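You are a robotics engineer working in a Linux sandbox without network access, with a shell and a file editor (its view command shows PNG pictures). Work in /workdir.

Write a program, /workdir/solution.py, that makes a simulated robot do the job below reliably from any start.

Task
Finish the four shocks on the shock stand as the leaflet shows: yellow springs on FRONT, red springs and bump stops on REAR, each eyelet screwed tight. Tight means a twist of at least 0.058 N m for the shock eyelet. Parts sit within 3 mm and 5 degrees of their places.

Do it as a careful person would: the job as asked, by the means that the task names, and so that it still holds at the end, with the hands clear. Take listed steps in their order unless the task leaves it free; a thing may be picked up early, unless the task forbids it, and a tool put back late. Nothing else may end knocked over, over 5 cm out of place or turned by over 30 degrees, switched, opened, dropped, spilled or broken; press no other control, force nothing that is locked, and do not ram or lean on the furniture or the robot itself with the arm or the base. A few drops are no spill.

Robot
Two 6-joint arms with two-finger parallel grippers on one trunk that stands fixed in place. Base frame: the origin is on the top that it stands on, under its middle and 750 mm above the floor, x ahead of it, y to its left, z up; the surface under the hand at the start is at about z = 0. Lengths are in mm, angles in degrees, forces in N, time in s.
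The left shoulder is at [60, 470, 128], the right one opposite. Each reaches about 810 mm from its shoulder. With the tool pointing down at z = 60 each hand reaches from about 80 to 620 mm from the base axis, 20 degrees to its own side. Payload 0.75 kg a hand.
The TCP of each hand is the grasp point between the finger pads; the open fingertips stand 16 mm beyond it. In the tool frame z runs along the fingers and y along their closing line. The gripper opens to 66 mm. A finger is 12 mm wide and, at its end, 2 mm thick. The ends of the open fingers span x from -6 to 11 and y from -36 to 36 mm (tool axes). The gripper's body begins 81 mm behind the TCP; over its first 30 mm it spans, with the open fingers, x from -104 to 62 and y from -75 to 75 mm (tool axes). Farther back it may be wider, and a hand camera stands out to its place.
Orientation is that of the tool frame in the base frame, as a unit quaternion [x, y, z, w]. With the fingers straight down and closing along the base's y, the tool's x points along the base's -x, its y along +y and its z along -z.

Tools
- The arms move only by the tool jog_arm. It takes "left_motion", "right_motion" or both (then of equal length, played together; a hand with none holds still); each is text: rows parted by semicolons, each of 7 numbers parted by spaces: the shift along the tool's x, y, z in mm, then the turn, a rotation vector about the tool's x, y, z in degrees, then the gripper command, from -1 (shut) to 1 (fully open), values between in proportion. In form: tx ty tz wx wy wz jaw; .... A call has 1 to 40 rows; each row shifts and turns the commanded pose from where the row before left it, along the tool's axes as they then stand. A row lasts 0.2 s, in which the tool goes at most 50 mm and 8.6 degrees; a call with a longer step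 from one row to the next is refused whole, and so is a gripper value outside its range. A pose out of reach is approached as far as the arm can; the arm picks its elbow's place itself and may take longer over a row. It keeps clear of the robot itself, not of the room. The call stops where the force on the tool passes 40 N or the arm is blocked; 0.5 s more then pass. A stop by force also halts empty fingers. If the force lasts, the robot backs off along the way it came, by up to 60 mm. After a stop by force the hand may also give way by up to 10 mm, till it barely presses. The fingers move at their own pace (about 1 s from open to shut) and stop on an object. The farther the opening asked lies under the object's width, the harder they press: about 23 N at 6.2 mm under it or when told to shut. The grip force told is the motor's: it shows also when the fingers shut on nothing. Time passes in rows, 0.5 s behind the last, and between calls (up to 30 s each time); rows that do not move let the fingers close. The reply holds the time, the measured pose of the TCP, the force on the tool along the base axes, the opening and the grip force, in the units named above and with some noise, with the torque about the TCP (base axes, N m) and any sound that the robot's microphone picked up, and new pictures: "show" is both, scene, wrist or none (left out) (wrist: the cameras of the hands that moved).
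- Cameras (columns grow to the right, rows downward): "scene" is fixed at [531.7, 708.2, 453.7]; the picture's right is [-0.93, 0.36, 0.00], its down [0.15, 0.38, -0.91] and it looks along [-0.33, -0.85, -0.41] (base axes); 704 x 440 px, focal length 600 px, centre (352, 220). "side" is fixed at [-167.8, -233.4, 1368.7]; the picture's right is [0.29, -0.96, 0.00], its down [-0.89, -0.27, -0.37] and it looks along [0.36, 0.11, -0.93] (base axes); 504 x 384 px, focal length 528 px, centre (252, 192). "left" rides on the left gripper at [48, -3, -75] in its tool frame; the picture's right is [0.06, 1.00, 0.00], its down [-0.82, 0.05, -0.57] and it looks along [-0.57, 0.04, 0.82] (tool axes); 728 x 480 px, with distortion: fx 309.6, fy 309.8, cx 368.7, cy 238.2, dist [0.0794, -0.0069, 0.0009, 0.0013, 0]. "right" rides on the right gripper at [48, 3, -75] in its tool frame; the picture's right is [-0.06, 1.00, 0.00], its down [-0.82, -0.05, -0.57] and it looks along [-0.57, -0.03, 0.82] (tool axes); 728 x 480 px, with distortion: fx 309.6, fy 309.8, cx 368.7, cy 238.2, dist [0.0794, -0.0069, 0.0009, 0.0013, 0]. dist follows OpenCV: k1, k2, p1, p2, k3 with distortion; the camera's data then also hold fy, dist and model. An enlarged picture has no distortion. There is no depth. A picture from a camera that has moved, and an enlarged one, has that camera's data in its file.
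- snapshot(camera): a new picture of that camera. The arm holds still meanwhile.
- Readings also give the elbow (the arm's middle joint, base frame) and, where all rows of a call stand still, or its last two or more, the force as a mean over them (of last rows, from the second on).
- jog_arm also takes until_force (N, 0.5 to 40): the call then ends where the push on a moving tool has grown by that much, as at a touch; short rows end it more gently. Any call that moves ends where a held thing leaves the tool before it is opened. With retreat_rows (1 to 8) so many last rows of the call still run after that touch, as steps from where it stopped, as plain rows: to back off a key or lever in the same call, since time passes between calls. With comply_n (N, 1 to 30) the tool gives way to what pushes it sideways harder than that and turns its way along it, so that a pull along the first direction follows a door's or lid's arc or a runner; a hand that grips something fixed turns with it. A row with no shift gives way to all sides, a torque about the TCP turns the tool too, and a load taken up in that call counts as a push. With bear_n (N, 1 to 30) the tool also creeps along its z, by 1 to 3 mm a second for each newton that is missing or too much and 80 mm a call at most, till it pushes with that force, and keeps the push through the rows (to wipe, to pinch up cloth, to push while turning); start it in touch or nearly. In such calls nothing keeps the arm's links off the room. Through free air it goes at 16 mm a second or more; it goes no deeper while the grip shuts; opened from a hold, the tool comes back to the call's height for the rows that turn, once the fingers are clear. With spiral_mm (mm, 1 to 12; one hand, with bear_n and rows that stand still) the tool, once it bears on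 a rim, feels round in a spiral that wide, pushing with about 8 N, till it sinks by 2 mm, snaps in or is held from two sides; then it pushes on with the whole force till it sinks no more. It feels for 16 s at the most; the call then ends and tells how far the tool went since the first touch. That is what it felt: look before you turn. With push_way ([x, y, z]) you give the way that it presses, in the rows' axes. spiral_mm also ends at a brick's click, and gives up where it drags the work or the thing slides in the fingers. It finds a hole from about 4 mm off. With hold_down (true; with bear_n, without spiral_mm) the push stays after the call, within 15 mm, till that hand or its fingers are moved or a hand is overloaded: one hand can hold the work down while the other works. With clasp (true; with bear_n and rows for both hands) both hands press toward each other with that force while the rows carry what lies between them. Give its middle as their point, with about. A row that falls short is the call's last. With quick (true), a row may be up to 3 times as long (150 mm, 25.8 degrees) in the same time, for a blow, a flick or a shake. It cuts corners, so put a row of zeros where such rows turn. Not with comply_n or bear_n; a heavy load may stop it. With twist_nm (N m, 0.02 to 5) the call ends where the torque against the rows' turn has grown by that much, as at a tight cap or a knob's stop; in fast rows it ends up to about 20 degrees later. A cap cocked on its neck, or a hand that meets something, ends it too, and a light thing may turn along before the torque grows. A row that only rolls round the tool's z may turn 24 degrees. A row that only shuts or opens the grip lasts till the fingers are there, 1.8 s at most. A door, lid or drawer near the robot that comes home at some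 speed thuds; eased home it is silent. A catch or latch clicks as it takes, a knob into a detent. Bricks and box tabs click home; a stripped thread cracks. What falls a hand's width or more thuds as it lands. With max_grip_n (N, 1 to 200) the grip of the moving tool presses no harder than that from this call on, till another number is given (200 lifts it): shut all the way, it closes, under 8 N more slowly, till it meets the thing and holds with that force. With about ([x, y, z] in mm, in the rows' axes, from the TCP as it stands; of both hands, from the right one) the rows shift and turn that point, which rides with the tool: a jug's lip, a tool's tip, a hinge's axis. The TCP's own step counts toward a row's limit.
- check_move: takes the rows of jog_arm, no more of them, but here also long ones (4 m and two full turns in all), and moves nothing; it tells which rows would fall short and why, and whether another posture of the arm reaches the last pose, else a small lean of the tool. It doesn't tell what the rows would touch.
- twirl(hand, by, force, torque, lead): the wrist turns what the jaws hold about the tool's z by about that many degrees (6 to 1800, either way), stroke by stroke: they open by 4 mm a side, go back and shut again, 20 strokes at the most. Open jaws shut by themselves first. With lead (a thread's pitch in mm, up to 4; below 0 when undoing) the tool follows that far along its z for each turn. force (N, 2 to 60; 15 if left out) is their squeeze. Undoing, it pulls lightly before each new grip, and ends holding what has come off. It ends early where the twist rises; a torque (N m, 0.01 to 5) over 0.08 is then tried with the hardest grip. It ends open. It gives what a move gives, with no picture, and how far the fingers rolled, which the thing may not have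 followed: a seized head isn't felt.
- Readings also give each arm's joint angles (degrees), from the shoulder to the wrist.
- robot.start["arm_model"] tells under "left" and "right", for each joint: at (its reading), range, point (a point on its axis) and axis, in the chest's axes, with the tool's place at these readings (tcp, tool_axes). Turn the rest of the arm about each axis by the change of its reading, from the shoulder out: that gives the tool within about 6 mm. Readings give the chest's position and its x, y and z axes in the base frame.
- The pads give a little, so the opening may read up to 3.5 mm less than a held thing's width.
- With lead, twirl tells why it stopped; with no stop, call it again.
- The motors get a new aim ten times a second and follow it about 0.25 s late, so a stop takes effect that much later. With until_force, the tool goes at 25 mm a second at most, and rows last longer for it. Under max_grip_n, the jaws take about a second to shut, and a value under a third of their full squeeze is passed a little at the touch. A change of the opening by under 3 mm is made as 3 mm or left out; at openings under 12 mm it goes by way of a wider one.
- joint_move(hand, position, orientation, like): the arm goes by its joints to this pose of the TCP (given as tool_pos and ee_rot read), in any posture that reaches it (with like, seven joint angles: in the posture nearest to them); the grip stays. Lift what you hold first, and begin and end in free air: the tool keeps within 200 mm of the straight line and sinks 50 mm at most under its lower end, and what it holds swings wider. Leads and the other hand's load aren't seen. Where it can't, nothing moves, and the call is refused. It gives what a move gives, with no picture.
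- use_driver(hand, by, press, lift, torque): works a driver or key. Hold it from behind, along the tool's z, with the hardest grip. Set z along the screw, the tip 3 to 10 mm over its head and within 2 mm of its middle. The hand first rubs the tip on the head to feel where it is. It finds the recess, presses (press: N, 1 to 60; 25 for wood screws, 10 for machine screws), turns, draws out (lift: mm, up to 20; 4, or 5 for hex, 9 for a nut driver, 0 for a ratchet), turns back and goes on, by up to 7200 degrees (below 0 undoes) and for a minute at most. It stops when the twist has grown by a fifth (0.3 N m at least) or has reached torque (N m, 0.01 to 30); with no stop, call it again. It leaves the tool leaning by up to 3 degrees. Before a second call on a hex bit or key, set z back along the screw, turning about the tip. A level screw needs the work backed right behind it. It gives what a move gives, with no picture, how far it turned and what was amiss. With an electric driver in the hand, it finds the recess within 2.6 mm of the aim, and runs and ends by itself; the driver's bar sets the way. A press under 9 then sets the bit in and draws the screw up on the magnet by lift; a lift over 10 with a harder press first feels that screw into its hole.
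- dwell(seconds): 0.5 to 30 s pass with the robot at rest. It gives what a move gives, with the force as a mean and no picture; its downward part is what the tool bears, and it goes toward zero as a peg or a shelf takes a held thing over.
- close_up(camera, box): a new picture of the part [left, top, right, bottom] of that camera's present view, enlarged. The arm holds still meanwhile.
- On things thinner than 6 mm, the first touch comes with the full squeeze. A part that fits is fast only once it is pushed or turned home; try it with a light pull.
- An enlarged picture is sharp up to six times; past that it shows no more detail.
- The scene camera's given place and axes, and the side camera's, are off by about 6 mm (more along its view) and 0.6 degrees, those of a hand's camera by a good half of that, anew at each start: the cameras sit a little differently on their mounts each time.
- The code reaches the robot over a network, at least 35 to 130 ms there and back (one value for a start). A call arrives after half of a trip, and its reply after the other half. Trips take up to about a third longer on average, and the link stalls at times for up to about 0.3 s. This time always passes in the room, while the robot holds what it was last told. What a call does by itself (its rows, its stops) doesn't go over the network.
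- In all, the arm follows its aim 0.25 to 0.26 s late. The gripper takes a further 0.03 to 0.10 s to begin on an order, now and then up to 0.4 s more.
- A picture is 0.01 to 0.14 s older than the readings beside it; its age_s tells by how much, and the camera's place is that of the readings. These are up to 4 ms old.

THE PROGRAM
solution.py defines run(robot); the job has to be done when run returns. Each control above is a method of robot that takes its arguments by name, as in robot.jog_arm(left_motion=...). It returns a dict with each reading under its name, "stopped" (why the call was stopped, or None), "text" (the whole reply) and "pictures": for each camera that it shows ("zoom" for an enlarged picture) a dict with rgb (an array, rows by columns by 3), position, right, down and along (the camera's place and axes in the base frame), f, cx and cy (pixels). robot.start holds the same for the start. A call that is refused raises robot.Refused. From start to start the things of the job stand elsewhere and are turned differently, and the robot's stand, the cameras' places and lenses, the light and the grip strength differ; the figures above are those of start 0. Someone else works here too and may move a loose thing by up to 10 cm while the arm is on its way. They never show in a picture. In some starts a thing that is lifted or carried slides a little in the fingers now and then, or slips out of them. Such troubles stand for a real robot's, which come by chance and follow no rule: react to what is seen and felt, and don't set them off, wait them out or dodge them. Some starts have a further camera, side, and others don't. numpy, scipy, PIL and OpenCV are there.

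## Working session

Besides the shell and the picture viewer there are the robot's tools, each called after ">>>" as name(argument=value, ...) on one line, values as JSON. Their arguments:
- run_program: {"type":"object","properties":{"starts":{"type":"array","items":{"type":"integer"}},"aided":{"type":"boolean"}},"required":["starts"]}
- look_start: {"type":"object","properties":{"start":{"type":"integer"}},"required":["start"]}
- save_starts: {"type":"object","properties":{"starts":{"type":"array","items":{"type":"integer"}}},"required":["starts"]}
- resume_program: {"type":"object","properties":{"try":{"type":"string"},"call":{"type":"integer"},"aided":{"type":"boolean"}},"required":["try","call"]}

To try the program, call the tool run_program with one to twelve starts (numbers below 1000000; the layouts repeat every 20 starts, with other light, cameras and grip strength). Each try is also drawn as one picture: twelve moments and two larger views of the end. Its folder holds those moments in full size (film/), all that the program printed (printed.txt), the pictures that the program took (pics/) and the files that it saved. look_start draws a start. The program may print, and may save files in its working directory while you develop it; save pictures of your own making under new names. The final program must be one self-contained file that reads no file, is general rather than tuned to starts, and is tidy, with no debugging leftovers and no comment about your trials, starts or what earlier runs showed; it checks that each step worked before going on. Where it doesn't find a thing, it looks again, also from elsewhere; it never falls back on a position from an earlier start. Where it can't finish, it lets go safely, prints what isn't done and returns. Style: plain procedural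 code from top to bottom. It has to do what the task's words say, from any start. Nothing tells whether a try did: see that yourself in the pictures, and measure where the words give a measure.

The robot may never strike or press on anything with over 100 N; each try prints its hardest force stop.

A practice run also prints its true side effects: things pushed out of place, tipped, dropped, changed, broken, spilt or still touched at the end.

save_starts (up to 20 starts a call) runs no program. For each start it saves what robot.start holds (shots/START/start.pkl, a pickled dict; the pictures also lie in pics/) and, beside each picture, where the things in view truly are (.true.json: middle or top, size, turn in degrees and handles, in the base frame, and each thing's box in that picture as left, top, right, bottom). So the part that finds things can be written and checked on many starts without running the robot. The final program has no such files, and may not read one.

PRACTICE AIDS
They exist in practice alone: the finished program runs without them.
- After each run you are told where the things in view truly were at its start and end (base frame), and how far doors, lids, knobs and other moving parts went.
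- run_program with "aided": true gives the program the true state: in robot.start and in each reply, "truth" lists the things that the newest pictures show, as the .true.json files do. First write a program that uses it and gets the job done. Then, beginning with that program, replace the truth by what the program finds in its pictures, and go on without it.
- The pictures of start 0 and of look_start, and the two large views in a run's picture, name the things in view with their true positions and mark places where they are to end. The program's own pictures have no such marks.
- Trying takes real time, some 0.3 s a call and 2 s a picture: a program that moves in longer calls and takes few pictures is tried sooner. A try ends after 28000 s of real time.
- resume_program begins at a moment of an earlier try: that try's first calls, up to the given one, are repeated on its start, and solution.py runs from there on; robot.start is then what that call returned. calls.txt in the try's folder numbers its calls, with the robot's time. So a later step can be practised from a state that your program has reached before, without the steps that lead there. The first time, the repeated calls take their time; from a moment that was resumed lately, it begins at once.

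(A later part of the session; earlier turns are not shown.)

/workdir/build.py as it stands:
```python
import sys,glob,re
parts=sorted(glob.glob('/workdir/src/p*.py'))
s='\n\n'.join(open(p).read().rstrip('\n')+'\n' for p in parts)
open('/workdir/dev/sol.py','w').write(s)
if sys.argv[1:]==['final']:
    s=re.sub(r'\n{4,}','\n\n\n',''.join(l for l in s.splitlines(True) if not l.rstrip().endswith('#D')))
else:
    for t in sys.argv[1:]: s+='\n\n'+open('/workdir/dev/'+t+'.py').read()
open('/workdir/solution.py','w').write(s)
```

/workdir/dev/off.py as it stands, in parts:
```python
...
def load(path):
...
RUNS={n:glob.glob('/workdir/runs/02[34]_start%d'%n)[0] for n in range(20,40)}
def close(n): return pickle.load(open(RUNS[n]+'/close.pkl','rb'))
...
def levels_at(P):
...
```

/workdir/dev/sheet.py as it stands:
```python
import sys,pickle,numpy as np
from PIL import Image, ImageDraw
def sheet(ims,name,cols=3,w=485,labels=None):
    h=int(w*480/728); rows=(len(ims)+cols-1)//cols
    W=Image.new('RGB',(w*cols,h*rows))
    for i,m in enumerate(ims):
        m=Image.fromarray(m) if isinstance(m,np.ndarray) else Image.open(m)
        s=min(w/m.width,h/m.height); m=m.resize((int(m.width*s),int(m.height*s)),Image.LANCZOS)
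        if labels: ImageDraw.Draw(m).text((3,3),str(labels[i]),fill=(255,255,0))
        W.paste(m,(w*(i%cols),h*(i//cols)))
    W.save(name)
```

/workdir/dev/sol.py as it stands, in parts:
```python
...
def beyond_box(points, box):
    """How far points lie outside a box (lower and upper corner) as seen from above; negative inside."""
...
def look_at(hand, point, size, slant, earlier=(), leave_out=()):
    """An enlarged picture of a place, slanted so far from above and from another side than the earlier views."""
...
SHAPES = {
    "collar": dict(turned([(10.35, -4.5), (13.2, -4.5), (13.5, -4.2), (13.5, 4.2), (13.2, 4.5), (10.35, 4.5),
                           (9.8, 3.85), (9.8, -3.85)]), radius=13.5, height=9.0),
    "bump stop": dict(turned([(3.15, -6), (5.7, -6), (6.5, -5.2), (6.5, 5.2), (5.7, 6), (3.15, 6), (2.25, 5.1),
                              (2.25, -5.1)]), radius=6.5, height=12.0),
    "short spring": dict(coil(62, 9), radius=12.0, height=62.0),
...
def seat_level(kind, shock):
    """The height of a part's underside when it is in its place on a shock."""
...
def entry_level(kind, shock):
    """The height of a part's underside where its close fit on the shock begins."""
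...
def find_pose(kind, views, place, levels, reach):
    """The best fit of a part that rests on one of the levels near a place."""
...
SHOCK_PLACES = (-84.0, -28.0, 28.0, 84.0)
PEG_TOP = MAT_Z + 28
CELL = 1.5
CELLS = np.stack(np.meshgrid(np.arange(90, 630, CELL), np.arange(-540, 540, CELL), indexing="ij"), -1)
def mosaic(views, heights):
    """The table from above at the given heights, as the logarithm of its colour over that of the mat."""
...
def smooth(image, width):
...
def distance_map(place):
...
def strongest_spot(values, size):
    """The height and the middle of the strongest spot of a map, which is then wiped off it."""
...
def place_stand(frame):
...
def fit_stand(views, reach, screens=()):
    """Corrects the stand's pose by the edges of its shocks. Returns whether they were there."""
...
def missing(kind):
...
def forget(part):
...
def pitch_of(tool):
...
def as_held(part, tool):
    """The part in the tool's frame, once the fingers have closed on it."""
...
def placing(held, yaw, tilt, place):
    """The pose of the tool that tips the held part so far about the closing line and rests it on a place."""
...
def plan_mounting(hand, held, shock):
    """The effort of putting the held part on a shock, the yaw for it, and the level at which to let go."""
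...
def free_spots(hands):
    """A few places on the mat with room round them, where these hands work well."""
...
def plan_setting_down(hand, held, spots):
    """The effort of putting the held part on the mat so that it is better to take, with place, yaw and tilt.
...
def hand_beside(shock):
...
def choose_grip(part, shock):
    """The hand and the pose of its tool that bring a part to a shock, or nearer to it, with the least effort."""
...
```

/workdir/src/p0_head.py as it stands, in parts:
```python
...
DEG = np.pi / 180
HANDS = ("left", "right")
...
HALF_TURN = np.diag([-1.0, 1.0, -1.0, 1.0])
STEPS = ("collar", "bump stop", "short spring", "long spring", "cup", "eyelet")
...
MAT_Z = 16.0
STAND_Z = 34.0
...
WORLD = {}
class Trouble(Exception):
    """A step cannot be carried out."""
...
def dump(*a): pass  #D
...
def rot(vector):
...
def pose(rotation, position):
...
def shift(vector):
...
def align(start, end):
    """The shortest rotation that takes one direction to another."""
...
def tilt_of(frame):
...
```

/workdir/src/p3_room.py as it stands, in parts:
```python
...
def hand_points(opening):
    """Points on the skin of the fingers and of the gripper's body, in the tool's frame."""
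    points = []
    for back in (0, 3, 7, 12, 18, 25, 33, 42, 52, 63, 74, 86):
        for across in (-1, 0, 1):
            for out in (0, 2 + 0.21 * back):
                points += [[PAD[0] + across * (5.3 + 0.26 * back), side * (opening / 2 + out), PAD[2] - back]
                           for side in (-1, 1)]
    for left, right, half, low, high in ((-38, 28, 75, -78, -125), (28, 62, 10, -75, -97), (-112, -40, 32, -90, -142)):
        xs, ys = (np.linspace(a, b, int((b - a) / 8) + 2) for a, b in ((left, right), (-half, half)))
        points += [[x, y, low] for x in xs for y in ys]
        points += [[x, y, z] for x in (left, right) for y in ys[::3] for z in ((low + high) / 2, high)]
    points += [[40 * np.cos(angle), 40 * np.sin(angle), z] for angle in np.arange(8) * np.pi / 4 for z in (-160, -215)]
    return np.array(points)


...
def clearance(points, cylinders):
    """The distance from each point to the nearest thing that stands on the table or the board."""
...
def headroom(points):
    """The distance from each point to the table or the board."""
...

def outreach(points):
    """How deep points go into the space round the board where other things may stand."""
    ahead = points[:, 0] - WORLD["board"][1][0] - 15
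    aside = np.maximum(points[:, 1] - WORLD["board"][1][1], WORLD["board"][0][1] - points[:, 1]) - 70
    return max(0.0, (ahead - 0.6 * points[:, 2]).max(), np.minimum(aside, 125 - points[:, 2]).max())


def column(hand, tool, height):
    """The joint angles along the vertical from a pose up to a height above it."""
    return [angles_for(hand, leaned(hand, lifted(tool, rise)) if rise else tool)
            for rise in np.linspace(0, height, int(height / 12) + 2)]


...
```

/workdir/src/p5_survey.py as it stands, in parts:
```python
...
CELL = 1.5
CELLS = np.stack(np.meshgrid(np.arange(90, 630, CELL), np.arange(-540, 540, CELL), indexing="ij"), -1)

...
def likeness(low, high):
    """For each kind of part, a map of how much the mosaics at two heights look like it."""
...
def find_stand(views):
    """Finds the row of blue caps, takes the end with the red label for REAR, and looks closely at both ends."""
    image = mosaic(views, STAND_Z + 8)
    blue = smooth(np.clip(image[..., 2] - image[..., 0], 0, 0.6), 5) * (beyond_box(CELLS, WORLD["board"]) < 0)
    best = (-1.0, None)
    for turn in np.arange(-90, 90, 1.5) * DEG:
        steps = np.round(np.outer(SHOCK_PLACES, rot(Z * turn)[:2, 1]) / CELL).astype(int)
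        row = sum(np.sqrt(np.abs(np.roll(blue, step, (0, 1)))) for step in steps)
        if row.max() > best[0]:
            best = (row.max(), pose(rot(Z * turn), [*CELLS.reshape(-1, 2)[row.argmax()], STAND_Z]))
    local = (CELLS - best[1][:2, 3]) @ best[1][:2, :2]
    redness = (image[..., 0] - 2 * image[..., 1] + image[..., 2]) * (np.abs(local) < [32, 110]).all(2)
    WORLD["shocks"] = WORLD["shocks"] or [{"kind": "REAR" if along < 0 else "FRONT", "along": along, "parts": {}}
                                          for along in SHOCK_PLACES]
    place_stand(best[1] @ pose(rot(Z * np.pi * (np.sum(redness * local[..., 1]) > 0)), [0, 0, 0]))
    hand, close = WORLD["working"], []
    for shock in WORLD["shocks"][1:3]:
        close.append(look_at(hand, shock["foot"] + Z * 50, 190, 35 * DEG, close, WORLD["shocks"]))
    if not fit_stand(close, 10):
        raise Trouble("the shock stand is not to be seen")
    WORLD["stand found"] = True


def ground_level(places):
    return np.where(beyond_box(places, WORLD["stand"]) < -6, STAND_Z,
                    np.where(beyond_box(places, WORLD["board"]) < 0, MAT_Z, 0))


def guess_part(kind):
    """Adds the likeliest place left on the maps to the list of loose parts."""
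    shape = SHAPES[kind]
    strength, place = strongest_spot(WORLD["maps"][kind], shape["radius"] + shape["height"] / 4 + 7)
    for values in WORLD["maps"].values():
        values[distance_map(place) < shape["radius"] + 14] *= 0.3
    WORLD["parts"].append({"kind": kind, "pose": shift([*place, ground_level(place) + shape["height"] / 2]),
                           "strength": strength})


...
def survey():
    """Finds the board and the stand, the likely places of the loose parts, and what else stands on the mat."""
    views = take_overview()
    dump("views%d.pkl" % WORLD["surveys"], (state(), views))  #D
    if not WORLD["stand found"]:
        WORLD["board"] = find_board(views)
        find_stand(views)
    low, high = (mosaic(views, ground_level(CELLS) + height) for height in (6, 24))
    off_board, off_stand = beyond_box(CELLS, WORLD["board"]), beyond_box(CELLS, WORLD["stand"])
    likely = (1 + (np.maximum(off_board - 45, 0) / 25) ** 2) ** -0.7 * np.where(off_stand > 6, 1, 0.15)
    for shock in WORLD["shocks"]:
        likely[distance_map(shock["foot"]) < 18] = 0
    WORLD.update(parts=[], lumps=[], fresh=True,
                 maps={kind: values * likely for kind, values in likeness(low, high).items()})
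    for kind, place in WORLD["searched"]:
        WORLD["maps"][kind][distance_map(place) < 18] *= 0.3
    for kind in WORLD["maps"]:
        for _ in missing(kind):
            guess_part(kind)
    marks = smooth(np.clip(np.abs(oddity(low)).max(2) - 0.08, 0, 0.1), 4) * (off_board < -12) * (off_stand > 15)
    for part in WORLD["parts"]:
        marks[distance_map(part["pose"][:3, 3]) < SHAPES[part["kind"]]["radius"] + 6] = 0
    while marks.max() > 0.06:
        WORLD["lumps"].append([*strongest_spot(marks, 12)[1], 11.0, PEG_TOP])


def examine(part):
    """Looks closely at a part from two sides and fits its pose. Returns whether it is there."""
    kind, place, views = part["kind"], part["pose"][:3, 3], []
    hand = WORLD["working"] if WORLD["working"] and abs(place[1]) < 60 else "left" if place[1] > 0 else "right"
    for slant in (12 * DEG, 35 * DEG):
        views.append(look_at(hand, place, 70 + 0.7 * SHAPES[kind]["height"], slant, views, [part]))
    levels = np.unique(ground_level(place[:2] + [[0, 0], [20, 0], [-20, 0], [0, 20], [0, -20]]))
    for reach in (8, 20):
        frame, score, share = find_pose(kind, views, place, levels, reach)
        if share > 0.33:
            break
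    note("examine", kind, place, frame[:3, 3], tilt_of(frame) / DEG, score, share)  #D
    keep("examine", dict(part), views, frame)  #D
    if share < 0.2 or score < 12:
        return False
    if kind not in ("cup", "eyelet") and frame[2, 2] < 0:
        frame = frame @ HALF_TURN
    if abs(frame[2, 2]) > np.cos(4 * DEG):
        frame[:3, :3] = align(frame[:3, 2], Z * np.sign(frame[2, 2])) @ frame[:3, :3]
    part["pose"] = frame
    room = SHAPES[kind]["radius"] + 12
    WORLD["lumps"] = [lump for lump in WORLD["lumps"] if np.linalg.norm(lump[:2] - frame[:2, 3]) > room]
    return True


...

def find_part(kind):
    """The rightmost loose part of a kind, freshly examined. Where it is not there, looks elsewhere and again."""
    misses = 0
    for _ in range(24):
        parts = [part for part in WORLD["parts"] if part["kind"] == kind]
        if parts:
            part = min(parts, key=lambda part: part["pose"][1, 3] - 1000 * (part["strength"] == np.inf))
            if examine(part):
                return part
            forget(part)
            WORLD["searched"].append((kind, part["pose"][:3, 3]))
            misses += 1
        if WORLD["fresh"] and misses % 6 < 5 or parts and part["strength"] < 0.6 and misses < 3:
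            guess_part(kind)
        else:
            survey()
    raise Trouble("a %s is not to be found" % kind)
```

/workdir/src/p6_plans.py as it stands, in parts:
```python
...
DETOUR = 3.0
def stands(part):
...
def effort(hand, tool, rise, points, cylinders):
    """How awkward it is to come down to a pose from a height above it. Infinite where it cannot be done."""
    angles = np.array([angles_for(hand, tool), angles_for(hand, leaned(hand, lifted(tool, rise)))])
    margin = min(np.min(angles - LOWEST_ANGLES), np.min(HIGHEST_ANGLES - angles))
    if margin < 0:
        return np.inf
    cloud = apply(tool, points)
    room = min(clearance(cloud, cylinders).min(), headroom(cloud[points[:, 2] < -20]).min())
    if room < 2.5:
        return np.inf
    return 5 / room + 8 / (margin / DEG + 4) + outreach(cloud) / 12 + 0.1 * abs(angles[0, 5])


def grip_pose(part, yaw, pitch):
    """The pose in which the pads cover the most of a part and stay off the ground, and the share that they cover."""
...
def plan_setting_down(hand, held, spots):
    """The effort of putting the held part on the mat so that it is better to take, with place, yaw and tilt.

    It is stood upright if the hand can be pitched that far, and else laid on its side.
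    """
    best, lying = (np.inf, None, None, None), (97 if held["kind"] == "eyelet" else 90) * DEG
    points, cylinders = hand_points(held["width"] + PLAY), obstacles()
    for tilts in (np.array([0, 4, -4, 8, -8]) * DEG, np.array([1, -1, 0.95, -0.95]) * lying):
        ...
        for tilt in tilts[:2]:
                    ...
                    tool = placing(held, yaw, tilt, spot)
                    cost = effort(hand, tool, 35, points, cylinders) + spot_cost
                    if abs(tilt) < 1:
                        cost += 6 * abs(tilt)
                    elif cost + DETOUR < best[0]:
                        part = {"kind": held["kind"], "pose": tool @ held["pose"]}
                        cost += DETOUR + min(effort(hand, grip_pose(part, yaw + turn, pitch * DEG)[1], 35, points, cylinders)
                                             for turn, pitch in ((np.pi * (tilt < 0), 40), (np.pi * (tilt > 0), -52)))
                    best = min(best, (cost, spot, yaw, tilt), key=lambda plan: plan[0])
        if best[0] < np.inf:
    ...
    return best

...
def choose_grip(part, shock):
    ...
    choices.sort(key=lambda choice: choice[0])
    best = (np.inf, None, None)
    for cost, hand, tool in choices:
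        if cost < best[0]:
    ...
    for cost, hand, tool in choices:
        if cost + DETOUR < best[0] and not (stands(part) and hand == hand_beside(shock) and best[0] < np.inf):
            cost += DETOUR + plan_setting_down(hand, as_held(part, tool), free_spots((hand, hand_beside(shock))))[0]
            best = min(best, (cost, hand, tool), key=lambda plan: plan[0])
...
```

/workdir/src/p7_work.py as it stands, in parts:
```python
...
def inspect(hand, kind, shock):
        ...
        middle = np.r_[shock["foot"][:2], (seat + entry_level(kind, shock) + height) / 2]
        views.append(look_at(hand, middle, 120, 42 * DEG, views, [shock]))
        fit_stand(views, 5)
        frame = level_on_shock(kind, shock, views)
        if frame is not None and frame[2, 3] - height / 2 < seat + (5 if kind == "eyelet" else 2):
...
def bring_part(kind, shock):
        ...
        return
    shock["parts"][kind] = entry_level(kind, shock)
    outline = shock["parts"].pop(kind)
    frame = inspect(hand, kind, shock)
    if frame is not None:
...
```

```bash
cd /workdir && python3 - <<'E'
s=open('src/p7_work.py').read()
s=s.replace('''        views.append(look_at(hand, middle, 120, 42 * DEG, views, [shock]))
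        fit_stand(views, 5)
''','''        shock["parts"][kind] = seat
        views.append(look_at(hand, middle, 120, 42 * DEG, views, [shock]))
        fit_stand(views, 5)
        del shock["parts"][kind]
''')
s=s.replace('''    shock["parts"][kind] = entry_level(kind, shock)
    outline = shock["parts"].pop(kind)
''','')
open('src/p7_work.py','w').write(s)
E
python3 build.py hooks r1
cat > dev/t25.py <<'E'
from off import *
cv2.setNumThreads(1)
import os
def scene(n):
    V,off=load(RUNS[n]+'/survey2.pkl'); b,M,T,c=pickle.load(open('/workdir/v/m%d.pkl'%n,'rb'))
    if os.path.exists('/workdir/v/parts%d.pkl'%n): parts=pickle.load(open('/workdir/v/parts%d.pkl'%n,'rb'))
    else:
        odd=[(p,vs) for p,vs in close(n) if p['kind']!='shock']; parts=[]
        for p in WORLD['parts']:
            f=p['pose']; t=p['truth']
            if t['tilt']!=0 or p['kind']=='eyelet':
                m=[vs for q,vs in odd if np.allclose(q['pose'],f)]
                if m and len(m[0])==2:
                    for v in m[0]:
                        if v['cx']%1==0 or 1: pass
                    f=find_pose(p['kind'],m[0],f[:3,3],levels_at(f[:3,3]),5)[0]
                    if p['kind'] not in('cup','eyelet') and f[2,2]<0: f=f@HALF_TURN
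                else: f=f@pose(rot(Z*np.random.rand()*3),[0,0,0])
            parts.append({'kind':p['kind'],'pose':f,'strength':1})
        for d in (-276,276):
            for x in (0,-80):
                if sum(p['kind']=='eyelet' for p in parts)<4 and not any(p['kind']=='eyelet' and np.linalg.norm(p['pose'][:2,3]-c-[x,d])<30 for p in parts): parts.append({'kind':'eyelet','pose':pose(rot(Z*np.random.rand()*3),[*c+[x,d],30.2]),'strength':1})
        pickle.dump(parts,open('/workdir/v/parts%d.pkl'%n,'wb'))
    WORLD.update(board=b,parts=parts,lumps=[[*c+[80,d],10,PEG_TOP] for d in(-218,-160,160,218) if min(np.linalg.norm(p['pose'][:2,3]-c-[80,d]) for p in parts)>10],working=None,shocks=[{"kind": "REAR" if a < 0 else "FRONT", "along": a, "parts": {}} for a in SHOCK_PLACES])
    place_stand(shift([*c,STAND_Z]))
if __name__=='__main__':
  for n in map(int,sys.argv[1:]):
    scene(n); out=[]; t0=time.time()
    for kind in STEPS:
        for shock in sorted(missing(kind),key=lambda s:s['foot'][1]):
            ps=[p for p in WORLD['parts'] if p['kind']==kind]
            if not ps: shock['parts'][kind]=seat_level(kind,shock); continue
            part=min(ps,key=lambda p:p['pose'][1,3]); txt=''; tl=tilt_of(part['pose'])/DEG
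            for i in range(4):
                try: hand,grip=choose_grip(part,shock)
                except Trouble as e: txt+=' FAIL %s'%part['pose'][:3,3].round(); forget(part); break
                WORLD['working']=hand; held=as_held(part,grip); forget(part); cost,yaw,rel=plan_mounting(hand,held,shock); txt+=' %s%d'%(hand[0],round(pitch_of(grip)/DEG))
                if yaw is not None: txt+='>M%.1f/%d'%(cost,rel-seat_level(kind,shock)); break
                cost,spot,yaw,tilt_=plan_setting_down(hand,held,free_spots((hand,hand_beside(shock)))); T=placing(held,yaw,tilt_,spot)
                txt+='>S%.1f(%d,%d t%d p%d)'%(cost,*spot[:2],round(tilt_/DEG),round(pitch_of(T)/DEG)); f=T@held['pose']
                if abs(tilt_)<1: f[:3,:3]=align(f[:3,2],Z)@f[:3,:3]; f[2,3]=MAT_Z+SHAPES[kind]['height']/2
                part={'kind':kind,'pose':f,'strength':np.inf}; WORLD['parts'].append(part)
            shock['parts'][kind]=seat_level(kind,shock); out.append('%s%s%s'%(kind[:3],'[%d]'%tl if tl>5 else '',txt))
    print(n,'%.0fs'%(time.time()-t0),'; '.join(out))
E
(python3 dev/t25.py 20 22 > v/o1.txt 2>&1 &  python3 dev/t25.py 25 38 > v/o2.txt 2>&1; wait; cat v/o1.txt v/o2.txt)
```

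```text
20 16s col r-20>M1.6/8; col r-30>M1.8/4; col l-20>M1.8/4; col l-10>M1.5/4; bum r0>M1.7/2; bum l-30>M2.0/2; sho r0>M1.3/2; sho l-10>M1.4/0; lon r0>M0.9/0; lon r-30>M1.1/0; cup r-20>M1.7/4; cup r0>M1.5/4; cup r-30>M1.7/0; cup l-30>M1.8/0; eye r0>M0.7/3; eye r0>M0.7/3; eye l-20>M0.9/2; eye l-10>M0.9/2
22 29s col r-30>M1.4/4; col r0>M1.9/12; col l-20>M1.8/4; col l-20>M1.5/4; bum r0>M1.6/2; bum l-30>M2.0/2; sho r0>M1.2/2; sho l-10>M1.4/0; lon r0>M0.9/0; lon r-30>M1.1/0; cup[42] r-27>S0.8(450,-360 t86 p16) r0>S0.7(450,-360 t86 p0) r0>S0.7(450,-360 t86 p0) r0>S0.7(450,-360 t86 p0); cup[85] r0>S0.7(450,-360 t86 p0) r0>S0.7(450,-360 t86 p0) r0>S0.7(450,-360 t86 p0) r0>S0.7(450,-360 t86 p0); cup[85] r0>S0.7(450,-360 t86 p0) r0>S0.7(450,-360 t86 p0) r0>S0.7(450,-360 t86 p0) r0>S0.7(450,-360 t86 p0); cup[85] r-9>S1.9(240,0 t86 p-9) l-9>S1.0(435,195 t90 p-5) l0>S1.0(435,195 t90 p0) l0>S1.0(435,195 t90 p0); eye r0>M0.7/3; eye r0>M0.7/3; eye l-20>M0.9/2; eye l-10>M0.9/2
25 39s col r-30>M1.4/4; col[44] r9>S1.2(300,-270 t-86 p-32) r0>S0.9(345,-270 t86 p0) r0>S0.9(345,-270 t86 p0) r0>S0.9(345,-270 t86 p0); col[85] r0>S0.9(345,-270 t86 p0) r0>S0.9(345,-270 t86 p0) r0>S0.9(345,-270 t86 p0) r0>S0.9(345,-270 t86 p0); col[85] r0>S2.5(240,-15 t86 p0) l-18>S1.0(285,120 t-86 p-18) l-9>S1.0(285,120 t-86 p-9) l-9>S1.0(285,120 t-86 p-9); bum r0>M1.7/2; bum l-30>M1.9/2; sho r0>M1.2/2; sho l-10>M1.3/0; lon r0>M0.9/0; lon r-30>M1.1/0; cup r-30>M1.7/0; cup[179] r34>S1.2(405,-270 t90 p-56) r0>S0.7(435,-300 t-90 p0) r9>S0.7(435,-300 t-86 p14) r0>S0.7(435,-300 t-86 p0); cup[85] r0>S0.7(435,-300 t-86 p0) r0>S0.7(435,-300 t-86 p0) r0>S0.7(435,-300 t-86 p0) r0>S0.7(435,-300 t-86 p0); cup[85] r-9>S2.3(240,-15 t-86 p-9) l-9>S1.1(420,210 t-86 p-9) l0>S1.1(420,210 t-86 p0) l0>S1.1(420,210 t-86 p0); eye r0>M0.7/3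; eye r-20>M0.8/3; eye l-20>M0.9/2; eye[97] l0>S1.0(345,165 t92 p-6) l0>S1.0(345,165 t92 p0) l0>S1.0(345,165 t92 p0) l0>S1.0(345,165 t92 p0)
38 28s col r-30>M1.4/4; col[56] r18>S1.2(360,-165 t-86 p-11) r0>S1.1(375,-210 t-90 p-4) r0>S1.1(360,-165 t90 p0) r0>S1.1(360,-165 t-90 p0); col[90] r-9>S2.2(255,0 t-86 p-4) l0>S0.9(330,210 t-90 p-4) l0>S0.9(330,210 t-90 p0) l0>S0.9(330,210 t-90 p0); col l-10>M1.4/4; bum r0>M1.8/2; bum l-10>M2.0/2; sho r-20>M1.5/4; sho l0>M1.2/0; lon r0>M1.0/0; lon l-20>M1.1/0; cup r0>M1.5/4; cup r-20>M1.8/4; cup r-30>M1.8/0; cup l0>M1.5/4; eye r0>M0.8/3; eye r-10>M0.9/3; eye l0>M0.8/2; eye[97] l9>S1.1(315,300 t97 p9) l9>S1.0(315,300 t97 p9) l9>S1.0(315,300 t97 p9) l9>S1.0(315,300 t97 p9)
```

```bash
cd /workdir && python3 - <<'E'
s=open('src/p6_plans.py').read()
s=s.replace('''                    cost = effort(hand, tool, 35, points, cylinders) + spot_cost
                    if abs(tilt) < 1:
                        cost += 6 * abs(tilt)
                    elif cost + DETOUR < best[0]:
                        part = {"kind": held["kind"], "pose": tool @ held["pose"]}
                        cost += DETOUR + min(effort(hand, grip_pose(part, yaw + turn, pitch * DEG)[1], 35, points, cylinders)
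                                             for turn, pitch in ((np.pi * (tilt < 0), 40), (np.pi * (tilt > 0), -52)))
''','''                    cost = effort(hand, tool, 35, points, cylinders) + spot_cost + min(6 * abs(tilt), DETOUR)
                    if abs(tilt) > 1 and cost < best[0]:
                        part = {"kind": held["kind"], "pose": tool @ held["pose"]}
                        cost += min(effort(hand, grip_pose(part, yaw + turn, pitch * DEG)[1], 35, points, cylinders)
                                    for turn, pitch in ((np.pi * (tilt < 0), 40), (np.pi * (tilt > 0), -52)))
''')
s=s.replace('''        if cost + DETOUR < best[0] and not (stands(part) and hand == hand_beside(shock) and best[0] < np.inf):
            cost += DETOUR + plan_setting_down(hand, as_held(part, tool), free_spots((hand, hand_beside(shock))))[0]''','''        if cost + DETOUR + 0.5 < best[0]:
            cost += DETOUR + plan_setting_down(hand, as_held(part, tool), spots[hand])[0]''')
s=s.replace('''    best = (np.inf, None, None)
    for cost, hand, tool in choices:''','''    best, spots = (np.inf, None, None), {hand: free_spots((hand, hand_beside(shock))) for hand in HANDS}
    for cost, hand, tool in choices:''')
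open('src/p6_plans.py','w').write(s)
s=open('dev/t25.py').read()
s=s.replace("out.append('%s%s%s'%(kind[:3],'[%d]'%tl if tl>5 else '',txt))","out+=['%s%s%s'%(kind[:3],'[%d]'%tl if tl>5 else '',txt)] if tl>5 or 'S' in txt or 'FAIL' in txt or cost>2.2 else []")
open('dev/t25.py','w').write(s)
E
python3 build.py hooks r1; (python3 dev/t25.py 20 21 22 23 24 25 26 27 28 29 > v/o1.txt 2>&1 &  python3 dev/t25.py 30 31 32 33 34 35 36 37 38 39 > v/o2.txt 2>&1; wait; cat v/o1.txt v/o2.txt)
```

```text
20 15s 
21 19s eye[97] l42>S1.6(345,240 t4 p-52) l0>M0.7/2
22 17s cup[42] r0>S1.5(450,-360 t-4 p39) r0>M1.4/4
23 16s 
24 27s col[39] l-18>S1.8(285,210 t4 p-53) l0>M1.3/2; eye[98] r0>S4.7(315,-180 t-97 p1) r38>S1.9(240,-150 t4 p-55) r-10>M0.8/3
25 27s col[44] r0>S1.9(300,-270 t-4 p40) r0>M1.9/12; cup[179] r34>S5.6(360,-270 t90 p-56) r38>S1.1(405,-270 t0 p-52) r0>M1.5/4; cup[67] l9>S1.7(240,120 t4 p-55) l-10>M1.7/4; eye[97] l38>S2.0(240,135 t8 p-52) l-10>M0.8/2
26 20s col[47] r-9>S1.7(240,-180 t4 p-53) r-30>M1.4/4; eye[98] r38>S2.1(450,-300 t8 p-52) r0>M0.7/3
27 21s col[40] r0>S1.5(300,-270 t0 p40) r0>M1.9/12; col[43] l0>S1.1(240,105 t0 p-43) l-10>M1.5/4; cup[66] r9>S1.6(405,-270 t4 p-53) r0>M1.5/4
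28 16s col[51] r0>S2.1(240,0 t0 p-51) r-20>M2.0/6
29 14s 
30 16s 
31 26s eye[97] l18>S4.6(405,300 t-97 p19) l-56>S1.3(360,300 t-4 p37) l0>M0.7/2
32 17s cup[41] l9>M1.8/0; eye[97] r42>S1.6(405,-270 t4 p-52) r0>M0.7/3
33 30s col[47] r0>S2.3(240,-45 t0 p-47) r-20>M2.0/6; cup[66] l9>S1.6(420,240 t4 p-54) l0>M1.4/4; eye[97] r0>S4.6(270,-180 t97 p-1) r38>S1.9(240,-150 t4 p-55) r-10>M0.8/3
34 24s cup[179] l34>S5.4(360,225 t90 p-56) l38>S1.2(420,240 t0 p-52) l0>M1.4/4; eye[97] r42>S2.6(240,0 t0 p-56) r-10>M0.9/3
35 20s cup[90] l-9>S4.5(450,300 t90 p-10) l38>S1.2(405,225 t0 p-52) l0>M1.5/4; eye[97] l38>S2.0(375,255 t8 p-52) l0>M0.7/2
36 21s col[41] r-9>S1.4(240,-105 t0 p-51) r-30>M1.4/4; cup[179] r34>S5.7(345,-180 t90 p-56) r42>S1.1(240,-165 t0 p-48) r-10>M1.8/4
37 14s 
38 19s col[56] r9>S1.3(240,-150 t0 p-47) r-10>M2.1/10; eye[97] l42>S1.7(330,240 t4 p-51) l0>M0.7/2
39 26s eye[97] l0>S4.6(360,195 t-97 p0) l42>S1.6(240,135 t4 p-51) l-10>M0.9/2
```

>>> run_program(starts=[0,1])

```text
start 0: the program ran to its end; ended at 131 s after 56 calls; force stops 0; side effects: none; picture: runs/025_start0/film.png
truly, at the start (base frame, mm): preload collar middle [323.0, 152.0, 21.0], turned -65.0 degrees; short spring middle [430.0, 143.0, 47.0], turned -90.0 degrees; spring cup middle [465.0, 4.0, 22.0], turned -97.0 degrees; preload collar middle [512.0, -398.0, 5.0], turned 167.0 degrees; short spring middle [437.0, -215.0, 47.0], turned -131.0 degrees; spring cup middle [379.0, -405.0, 6.0], turned 147.0 degrees; preload collar middle [384.0, 96.0, 21.0], turned -44.0 degrees; long spring middle [430.0, 85.0, 54.0], turned -90.0 degrees; spring cup middle [213.0, 78.0, 22.0], turned -136.0 degrees; bump stop middle [448.0, 203.0, 22.0], turned -176.0 degrees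; preload collar middle [176.0, -328.0, 5.0], turned -117.0 degrees; long spring middle [430.0, -293.0, 54.0], turned -90.0 degrees; spring cup middle [343.0, -254.0, 22.0], turned 84.0 degrees; bump stop middle [430.0, -351.0, 22.0], turned -90.0 degrees; shock eyelet middle [270.0, 201.0, 30.0], turned -90.0 degrees; shock eyelet middle [270.0, -351.0, 30.0], turned -90.0 degrees
truly, at the end (base frame, mm): preload collar middle [323.0, 152.0, 21.0], turned -65.0 degrees; short spring middle [430.0, 143.0, 47.0], turned -90.0 degrees; spring cup middle [465.0, 4.0, 22.0], turned -97.0 degrees; preload collar middle [568.0, -322.0, 5.0], turned 170.0 degrees; short spring middle [437.0, -215.0, 47.0], turned -131.0 degrees; spring cup middle [379.0, -405.0, 6.0], turned 147.0 degrees; preload collar middle [384.0, 96.0, 21.0], turned -44.0 degrees; long spring middle [430.0, 85.0, 54.0], turned -90.0 degrees; spring cup middle [213.0, 78.0, 22.0], turned -136.0 degrees; bump stop middle [448.0, 203.0, 22.0], turned -176.0 degrees; preload collar middle [176.0, -328.0, 5.0], turned -117.0 degrees; long spring middle [430.0, -293.0, 54.0], turned -90.0 degrees; spring cup middle [343.0, -254.0, 22.0], turned 84.0 degrees; shock eyelet middle [270.0, 201.0, 30.0], turned -90.0 degrees; shock eyelet middle [270.0, -351.0, 30.0], turned -90.0 degrees; shock eyelet middle [350.0, 201.0, 30.0], turned -90.0 degrees

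start 1: the program ran to its end; ended at 139 s after 61 calls; force stops 0; side effects: shock board is still touched; picture: runs/025_start1/film.png
truly, at the start (base frame, mm): preload collar middle [231.0, 224.0, 21.0], turned 145.0 degrees; short spring middle [430.0, 243.0, 47.0], turned -90.0 degrees; spring cup middle [237.0, -43.0, 22.0], turned -75.0 degrees; preload collar middle [286.0, -170.0, 21.0], turned 25.0 degrees; short spring middle [430.0, -135.0, 47.0], turned -90.0 degrees; spring cup middle [177.0, -112.0, 6.0], turned 143.0 degrees; preload collar middle [221.0, 45.0, 21.0], turned 100.0 degrees; long spring middle [408.0, 190.0, 54.0], turned -179.0 degrees; spring cup middle [253.0, 120.0, 22.0], turned 106.0 degrees; bump stop middle [430.0, 301.0, 22.0], turned -90.0 degrees; preload collar middle [207.0, -300.0, 5.0], turned -68.0 degrees; long spring middle [415.0, -176.0, 54.0], turned 122.0 degrees; spring cup middle [322.0, -282.0, 22.0], turned 21.0 degrees; bump stop middle [430.0, -251.0, 22.0], turned -90.0 degrees; shock eyelet middle [291.0, 306.0, 21.0], turned 30.0 degrees; shock eyelet middle [270.0, -251.0, 30.0], turned -90.0 degrees
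truly, at the end (base frame, mm): preload collar middle [231.0, 224.0, 21.0], turned 145.0 degrees; short spring middle [430.0, 243.0, 47.0], turned -90.0 degrees; spring cup middle [237.0, -43.0, 22.0], turned -75.0 degrees; preload collar middle [286.0, -170.0, 21.0], turned 25.0 degrees; short spring middle [430.0, -135.0, 47.0], turned -90.0 degrees; spring cup middle [177.0, -112.0, 6.0], turned 143.0 degrees; preload collar middle [221.0, 45.0, 21.0], turned 100.0 degrees; long spring middle [408.0, 190.0, 54.0], turned -179.0 degrees; spring cup middle [253.0, 120.0, 22.0], turned 106.0 degrees; bump stop middle [430.0, 301.0, 22.0], turned -90.0 degrees; preload collar middle [207.0, -300.0, 5.0], turned -68.0 degrees; long spring middle [415.0, -176.0, 54.0], turned 122.0 degrees; spring cup middle [322.0, -282.0, 22.0], turned 21.0 degrees; bump stop middle [430.0, -251.0, 22.0], turned -90.0 degrees; shock eyelet middle [291.0, 306.0, 21.0], turned 30.0 degrees; shock eyelet middle [270.0, -251.0, 30.0], turned -90.0 degrees
```

```bash
cd /workdir && cut -c1-200 runs/025_start0/log.txt; echo; grep -v -E "^ *[0-9]+ +[0-9]+ (bump|long|short|collar|eyelet|cup) " runs/025_start1/log.txt | cut -c1-200
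```

```text
  47   82 stand [ 3.53  8.49  0.01] [ 0.03 -0.02  0.06] 372.09 0.35
  47   86 == checkpoint survey
  47   86 bump stop [ 448.66  198.07   22.00] 1.03
  47   86 bump stop [ 430.20 -356.65   22.00] 1.03
  47   86 long spring [ 429.75 -298.48   54.00] 1.72
  47   86 long spring [ 428.65   78.37   54.00] 1.27
  47   86 short spring [ 436.84 -220.39   47.00] 1.61
  47   86 short spring [ 428.69  139.49   47.00] 1.40
  47   86 collar [ 512.43 -403.16    4.50] 1.49
  47   86 collar [ 176.40 -333.01    4.50] 1.30
  47   86 collar [ 323.48  146.62   20.50] 1.26
  47   86 collar [ 383.78   92.11   20.50] 1.20
  47   86 eyelet [ 349.45 -355.83   30.20] 1.05
  47   86 eyelet [ 269.11 -356.49   30.20] 0.85
  47   86 eyelet [ 350.02  195.60   30.20] 0.76
  47   86 eyelet [ 269.74  195.49   30.20] 0.57
  47   86 cup [467.35  -1.91  22.10] 1.21
  47   86 cup [ 342.79 -258.50   22.10] 1.17
  47   86 cup [ 379.25 -412.48    6.10] 1.11
  47   86 cup [ 217.86   72.89   22.10] 0.73
  47   86 [[ 447.50 -308.25   11.00   44.00]
 [ 440.18 -265.52   11.00   44.00]
 [ 431.34 -241.75   11.00   44.00]
 [ 316.41  166.60   11.00   44.00]
 [ 430.16  107.55   11.00   44.00]
 [ 447.19    1.52   11.00   44.00]
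 [ 379.58   64.51   11.00   44.00]
 [ 431.84  157.97   11.00   44.00]
 [ 451.85 -231.79   11.00   44.00]
 [ 358.68   56.36   11.00   44.00]
 [ 445.88   87.06   11.00   44.00]
 [ 263.63  212.80   11.00   44.00]
 [ 424.59 -264.93   11.00   44.00]
 [ 375.58  110.37   11.00   44.00]
 [ 343.98  212.20   11.00   44.00]
 [ 445.65 -287.00   11.00   44.00]
 [ 326.16   56.24   11.00   44.00]
 [ 329.60 -222.16   11.00   44.00]
 [ 360.90 -364.27   11.00   44.00]
 [ 442.51  122.23   11.00   44.00]
 [ 411.94 -304.06   11.00   44.00]
 [ 452.71 -210.40   11.00   44.00]
 [ 419.22   94.33   11.00   44.00]
 [ 459.69   16.43   11.00   44.00]
 [ 446.78  144.47   11.00   44.00]
 [ 432.15 -280.50   11.00   44.00]]
  53   97 examine collar [ 512.43 -403.16    4.50] [ 512.01 -403.18    4.24] 0.19 264.17 0.56
  53   98 grip right 4.21 -15.00 -20.00
  56  103 last look [-0.01  0.01 -0.00] -71.10 0.01 
  56  103 Traceback (most recent call last):
  File "solution.py", line 1659, in run
    if kind not in shock['parts']: bring_part(kind,shock)
                                   ~~~~~~~~~~^^^^^^^^^^^^
  File "solution.py", line 1601, in bring_part
    pick(hand, part, grip)
    ~~~~^^^^^^^^^^^^^^^^^^
  File "solution.py", line 1476, in pick
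    raise Trouble("the %s is no longer where it was" % part["kind"])
<run_path>.Trouble: the collar is no longer where it was

  56  103 == checkpoint fail

  47   82 stand [ 8.05 -6.00  0.02] [ 0.02  0.01 -0.01] 264.84 0.29
  47   85 == checkpoint survey
  47   85 [[ 431.94  190.02   11.00   44.00]
 [ 242.15  143.77   11.00   44.00]
 [ 425.16  211.03   11.00   44.00]
 [ 427.26 -229.76   11.00   44.00]
 [ 423.77  226.46   11.00   44.00]
 [ 352.96 -242.56   11.00   44.00]
 [ 284.04  326.03   11.00   44.00]
 [ 225.20  250.48   11.00   44.00]
 [ 223.20  -23.13   11.00   44.00]
 [ 435.41 -179.20   11.00   44.00]
 [ 426.74 -211.75   11.00   44.00]
 [ 415.55  240.70   11.00   44.00]
 [ 431.45 -194.70   11.00   44.00]
 [ 421.16 -153.30   11.00   44.00]
 [ 409.89 -211.25   11.00   44.00]
 [ 325.66  167.01   11.00   44.00]
 [ 416.04  256.71   11.00   44.00]
 [ 344.76  320.93   11.00   44.00]
 [ 338.78 -220.22   11.00   44.00]
 [ 365.93 -233.18   11.00   44.00]
 [ 412.50 -227.50   11.00   44.00]
 [ 394.65 -245.08   11.00   44.00]
 [ 255.78 -243.01   11.00   44.00]
 [ 367.73  166.90   11.00   44.00]]
  53   96 examine collar [ 207.47 -295.93    4.50] [ 206.88 -295.05    4.42] 0.25 253.62 0.54
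  53   97 grip right 3.28 -75.00 -30.00
  56  101 last look [ 0.17  0.39 -0.09] 143.62 0.60 
  57  102 hover [ 0.76  2.43  0.27]
  58  103 hover [-0.21  0.56 -0.68]
  59  106 nudge [ 0.23  1.29  6.88] [ 0.00  1.59  0.60 -0.42 -2.01  0.71] [ 0.20 -1.05 -0.42  0.05  1.23  0.19] [-5.00 -0.90 23.30] 38.10
  60  110 nudge [ 0.38  1.13  6.78] [ 0.00  1.08  0.47 -0.24 -1.21  0.00] [ 0.30 -1.01 -0.38 -0.17  1.23  0.37] [-6.10 -2.80 27.70] 38.00
  61  113 nudge [ 0.27  1.11  6.77] [-0.57  0.97  0.31  0.43 -1.25 -0.66] [ 0.59 -0.93 -0.35 -0.41  1.32  0.49] [-5.30 -0.30 30.20] 38.20
  61  113 Traceback (most recent call last):
  File "solution.py", line 1659, in run
    if kind not in shock['parts']: bring_part(kind,shock)
                                   ~~~~~~~~~~^^^^^^^^^^^^
  File "solution.py", line 1601, in bring_part
    pick(hand, part, grip)
    ~~~~^^^^^^^^^^^^^^^^^^
  File "solution.py", line 1485, in pick
    raise Trouble("the fingers did not get down round the %s" % part["kind"])
<run_path>.Trouble: the fingers did not get down round the collar

  61  113 == checkpoint fail
```

```bash
cd /workdir && cat > dev/t24.py <<'E'
from off import *
cv2.setNumThreads(1)
A=[];ims=[]
for n in range(20,40):
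    b,M,T,c=pickle.load(open('/workdir/v/m%d.pkl'%n,'rb')); WORLD['board']=b
    pegs=[c+[80,d] for d in (-218,-160,160,218) if min(np.linalg.norm(t[1][:2]-c-[80,d]) for t in T)>15]
    low=M[0]; warm=np.clip(low[...,0]-low[...,2],0,0.2)*(low.mean(2)>-0.25)
    m=smooth(cv2.erode(warm,np.ones((5,5))),3)*(beyond_box(CELLS,b)<-12)*(beyond_box(CELLS,(c-[36,120],c+[36,120]))>15)
    for t in T: m[distance_map(t[1])<SHAPES[t[0]]['radius']+3]=0
    sp=[strongest_spot(m,12) for i in range(len(pegs)+2)]
    print(n,len(pegs),[('%.2f'%s,'%.0f'%min([np.linalg.norm(p-q) for q in pegs]+[99])) for s,p in sp])
E
python3 dev/t24.py; cat > dev/t26.py <<'E'
from off import *
for n in (20,21,22,23,24,25,26,27):
    V,off=load(RUNS[n]+'/survey2.pkl'); b,M,T,c=pickle.load(open('/workdir/v/m%d.pkl'%n,'rb')); WORLD['board']=b; out=[]
    for h in (8,11):
        image=mosaic(V,STAND_Z+h)
        for w in (5,8):
            blue = smooth(np.clip(image[..., 2] - image[..., 0]-0.1, 0, 0.4), w) * (beyond_box(CELLS, WORLD["board"]) < 0)
            steps = np.round(np.outer(SHOCK_PLACES, [0,1]) / CELL).astype(int)
            row = sum(np.sqrt(np.abs(np.roll(blue, step, (0, 1)))) for step in steps); out.append(CELLS.reshape(-1,2)[row.argmax()]-c)
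    print(n,*out)
E
python3 dev/t26.py
```

```text
20 1 [('0.12', '1'), ('0.03', '99'), ('0.02', '99')]
21 2 [('0.11', '2'), ('0.08', '57'), ('0.06', '87'), ('0.05', '90')]
22 1 [('0.14', '1'), ('0.06', '99'), ('0.04', '45')]
23 0 [('0.09', '99'), ('0.08', '99')]
24 1 [('0.15', '1'), ('0.07', '99'), ('0.06', '99')]
25 1 [('0.15', '1'), ('0.07', '65'), ('0.05', '50')]
26 1 [('0.08', '1'), ('0.04', '99'), ('0.04', '99')]
27 2 [('0.14', '2'), ('0.08', '3'), ('0.07', '59'), ('0.05', '45')]
28 1 [('0.14', '1'), ('0.04', '30'), ('0.03', '99')]
29 1 [('0.16', '1'), ('0.05', '99'), ('0.05', '99')]
30 0 [('0.06', '99'), ('0.05', '99')]
31 2 [('0.06', '99'), ('0.05', '46'), ('0.04', '99'), ('0.03', '99')]
32 1 [('0.05', '37'), ('0.05', '99'), ('0.04', '94')]
33 0 [('0.05', '99'), ('0.04', '99')]
34 1 [('0.10', '99'), ('0.09', '99'), ('0.09', '99')]
35 0 [('0.09', '99'), ('0.05', '99')]
36 2 [('0.14', '1'), ('0.11', '44'), ('0.10', '2'), ('0.08', '48')]
37 0 [('0.08', '99'), ('0.05', '99')]
38 1 [('0.14', '1'), ('0.09', '99'), ('0.07', '99')]
39 0 [('0.06', '99'), ('0.06', '99')]
20 [-6.50 -7.00] [-5.00 -5.50] [-6.50 -8.50] [-3.50 -8.50]
21 [-6.50  7.50] [-5.00  4.50] [-5.00  9.00] [-5.00  6.00]
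22 [-5.00 -7.00] [-3.50 -5.50] [-6.50 -8.50] [-3.50 -8.50]
23 [-8.00  5.50] [-5.00  4.00] [-6.50  8.50] [-5.00  5.50]
24 [-8.00  5.50] [-5.00  2.50] [-8.00  7.00] [-6.50  4.00]
25 [-6.50 -6.50] [-3.50 -6.50] [-6.50 -8.00] [-3.50 -8.00]
26 [-6.50 -6.00] [-5.00 -1.50] [-5.00 -9.00] [-5.00 -4.50]
27 [-5.00 -8.00] [-3.50 -6.50] [-6.50 -8.00] [-3.50 -8.00]
```

```bash
cd /workdir && python3 - <<'E'
s=open('src/p3_room.py').read()
s=s.replace("for back in (0, 3, 7, 12, 18, 25, 33, 42, 52, 63, 74, 86):","for back in (0, 3, 6, 9, 12, 16, 20, 24, 28, 33, 38, 44, 50, 57, 64, 71, 78, 86):")
a=s.index('def outreach'); b=s.index('def column')
s=s[:a]+'''def outreach(points):
    """How deep points go into the space of the leaflet, which leans back, or of what stands beside the board."""
    foot, right, left = WORLD["leaflet"]
    x, y, z = points.T
    ahead = np.minimum(x - foot + 10 - 0.55 * z, np.minimum(y - right, left - y) + 20)
    aside = np.maximum(y - WORLD["board"][1][1], WORLD["board"][0][1] - y) - 70
    return max(0.0, 2 * ahead.max(), np.minimum(aside, 125 - z).max())


'''+s[b:]
open('src/p3_room.py','w').write(s)

s=open('src/p5_survey.py').read()
s=s.replace("np.arange(90, 630, CELL), np.arange(-540, 540, CELL)","np.arange(90, 660, CELL), np.arange(-570, 570, CELL)")
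s=s.replace("smooth(np.clip(image[..., 2] - image[..., 0], 0, 0.6), 5)","smooth(np.clip(image[..., 2] - image[..., 0] - 0.1, 0, 0.4), 8)").replace("fit_stand(close, 10)","fit_stand(close, 15)")
s=s.replace('''def ground_level(''','''def find_leaflet(image):
    """Where the white foot of the leaflet begins behind the board, and its right and left ends."""
    white = (image[..., 0] - image[..., 2] < 0.3) & (image.mean(2) > -0.2) & (CELLS[..., 0] > WORLD["board"][1][0] + 8)
    places = CELLS[cv2.morphologyEx(np.uint8(white), cv2.MORPH_OPEN, np.ones((3, 30))) > 0]
    if len(places) > 300:
        foot = np.percentile(places[:, 0], 1)
        WORLD["leaflet"] = (foot, *np.percentile(places[places[:, 0] < foot + 60, 1], [0.5, 99.5]))


def ground_level(''')
a=s.index('    low, high = (mosaic(views, ground'); b=s.index('def examine')
s=s[:a]+'''    low, high = (mosaic(views, ground_level(CELLS) + height) for height in (6, 24))
    find_leaflet(low)
    off_board, off_stand = beyond_box(CELLS, WORLD["board"]), beyond_box(CELLS, WORLD["stand"])
    WORLD.update(parts=[], lumps=[], maps=likeness(low, high))
    for kind, values in WORLD["maps"].items():
        astray = np.min([off_board - 45] + [distance_map(place) - 120 for lost, place in WORLD["lost"] if lost == kind], 0)
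        values *= (1 + (np.maximum(astray, 0) / 25) ** 2) ** -0.7 * np.where(off_stand > 6, 1, 0.15)
        for place in [shock["foot"] for shock in WORLD["shocks"]] + [at for sought, at in WORLD["searched"] if sought == kind]:
            values[distance_map(place) < 18] *= 0.3
    for kind in WORLD["maps"]:
        for _ in missing(kind):
            guess_part(kind)
    if WORLD["pegs"] is None:
        WORLD["pegs"] = [part["pose"][:2, 3] for part in WORLD["parts"] if part["kind"] not in ("collar", "cup")]
    beige = np.clip(low[..., 0] - low[..., 2], 0, 0.2) * (low.mean(2) > -0.25)
    beige = smooth(cv2.erode(beige, np.ones((5, 5))), 3) * (off_board < -12) * (off_stand > 15)
    for part in WORLD["parts"]:
        beige[distance_map(part["pose"][:3, 3]) < SHAPES[part["kind"]]["radius"] + 4] = 0
    while beige.max() > 0.085:
        WORLD["lumps"].append([*strongest_spot(beige, 12)[1], 10.0, PEG_TOP])


'''+s[b:]
s=s.replace('''    part["pose"] = frame
    room = SHAPES[kind]["radius"] + 12
''','''    part.update(pose=frame, seen=True)
    room = SHAPES[kind]["radius"] + 5
''')
s=s.replace('''    WORLD["parts"].append({"kind": kind, "pose": shift([*place, ground_level(place) + shape["height"] / 2]),
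                           "strength": strength})''','''    WORLD["parts"].append({"kind": kind, "pose": shift([*place, ground_level(place) + shape["height"] / 2]),
                           "strength": strength, "seen": False, "failed grips": []})''')
a=s.index('def find_part')
s=s[:a]+'''def find_part(kind):
    """The next loose part of a kind, freshly examined. Where it is not there, looks elsewhere and again."""
    guesses_left = 0
    for misses in range(24):
        parts = [part for part in WORLD["parts"] if part["kind"] == kind]
        if parts:
            part = min(parts, key=lambda part: part["pose"][1, 3] - 1000 * (part["strength"] == np.inf))
            if examine(part):
                return part
            forget(part)
            WORLD["lost" if part["seen"] else "searched"].append((kind, part["pose"][:3, 3]))
            guesses_left += misses < 3 and part["strength"] < 0.6 and not part["seen"]
        if guesses_left:
            guesses_left -= 1
            guess_part(kind)
        else:
            survey()
            guesses_left = 5
    raise Trouble("a %s is not to be found" % kind)
'''
open('src/p5_survey.py','w').write(s)

s=open('src/p6_plans.py').read()
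s=s.replace('''    room = min(clearance(cloud, cylinders).min(), headroom(cloud[points[:, 2] < -20]).min())
''','''    room = min(clearance(cloud, cylinders).min(), (headroom(cloud) + 0.9 + 30 * (points[:, 2] > 12)).min(),
               np.where(cloud[:, 2] < MAT_Z, beyond_box(cloud, WORLD["board"]) + 1.5, 30).min())
''')
open('src/p6_plans.py','w').write(s)
E
grep -n "def effort" -A 16 src/p6_plans.py
```

```text
27:def effort(hand, tool, rise, points, cylinders):
28-    """How awkward it is to come down to a pose from a height above it. Infinite where it cannot be done."""
29-    angles = np.array([angles_for(hand, tool), angles_for(hand, leaned(hand, lifted(tool, rise)))])
30-    margin = min(np.min(angles - LOWEST_ANGLES), np.min(HIGHEST_ANGLES - angles))
31-    if margin < 0:
32-        return np.inf
33-    cloud = apply(tool, points)
34-    room = min(clearance(cloud, cylinders).min(), (headroom(cloud) + 0.9 + 30 * (points[:, 2] > 12)).min(),
35-               np.where(cloud[:, 2] < MAT_Z, beyond_box(cloud, WORLD["board"]) + 1.5, 30).min())
36-    if room < 2.5:
37-        return np.inf
38-    return 5 / room + 8 / (margin / DEG + 4) + outreach(cloud) / 12 + 0.1 * abs(angles[0, 5])
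39-
40-
41-def grip_pose(part, yaw, pitch):
42-    """The pose in which the pads cover the most of a part and stay off the ground, and the share that they cover."""
43-    width, low, high = hold_on(part)
```

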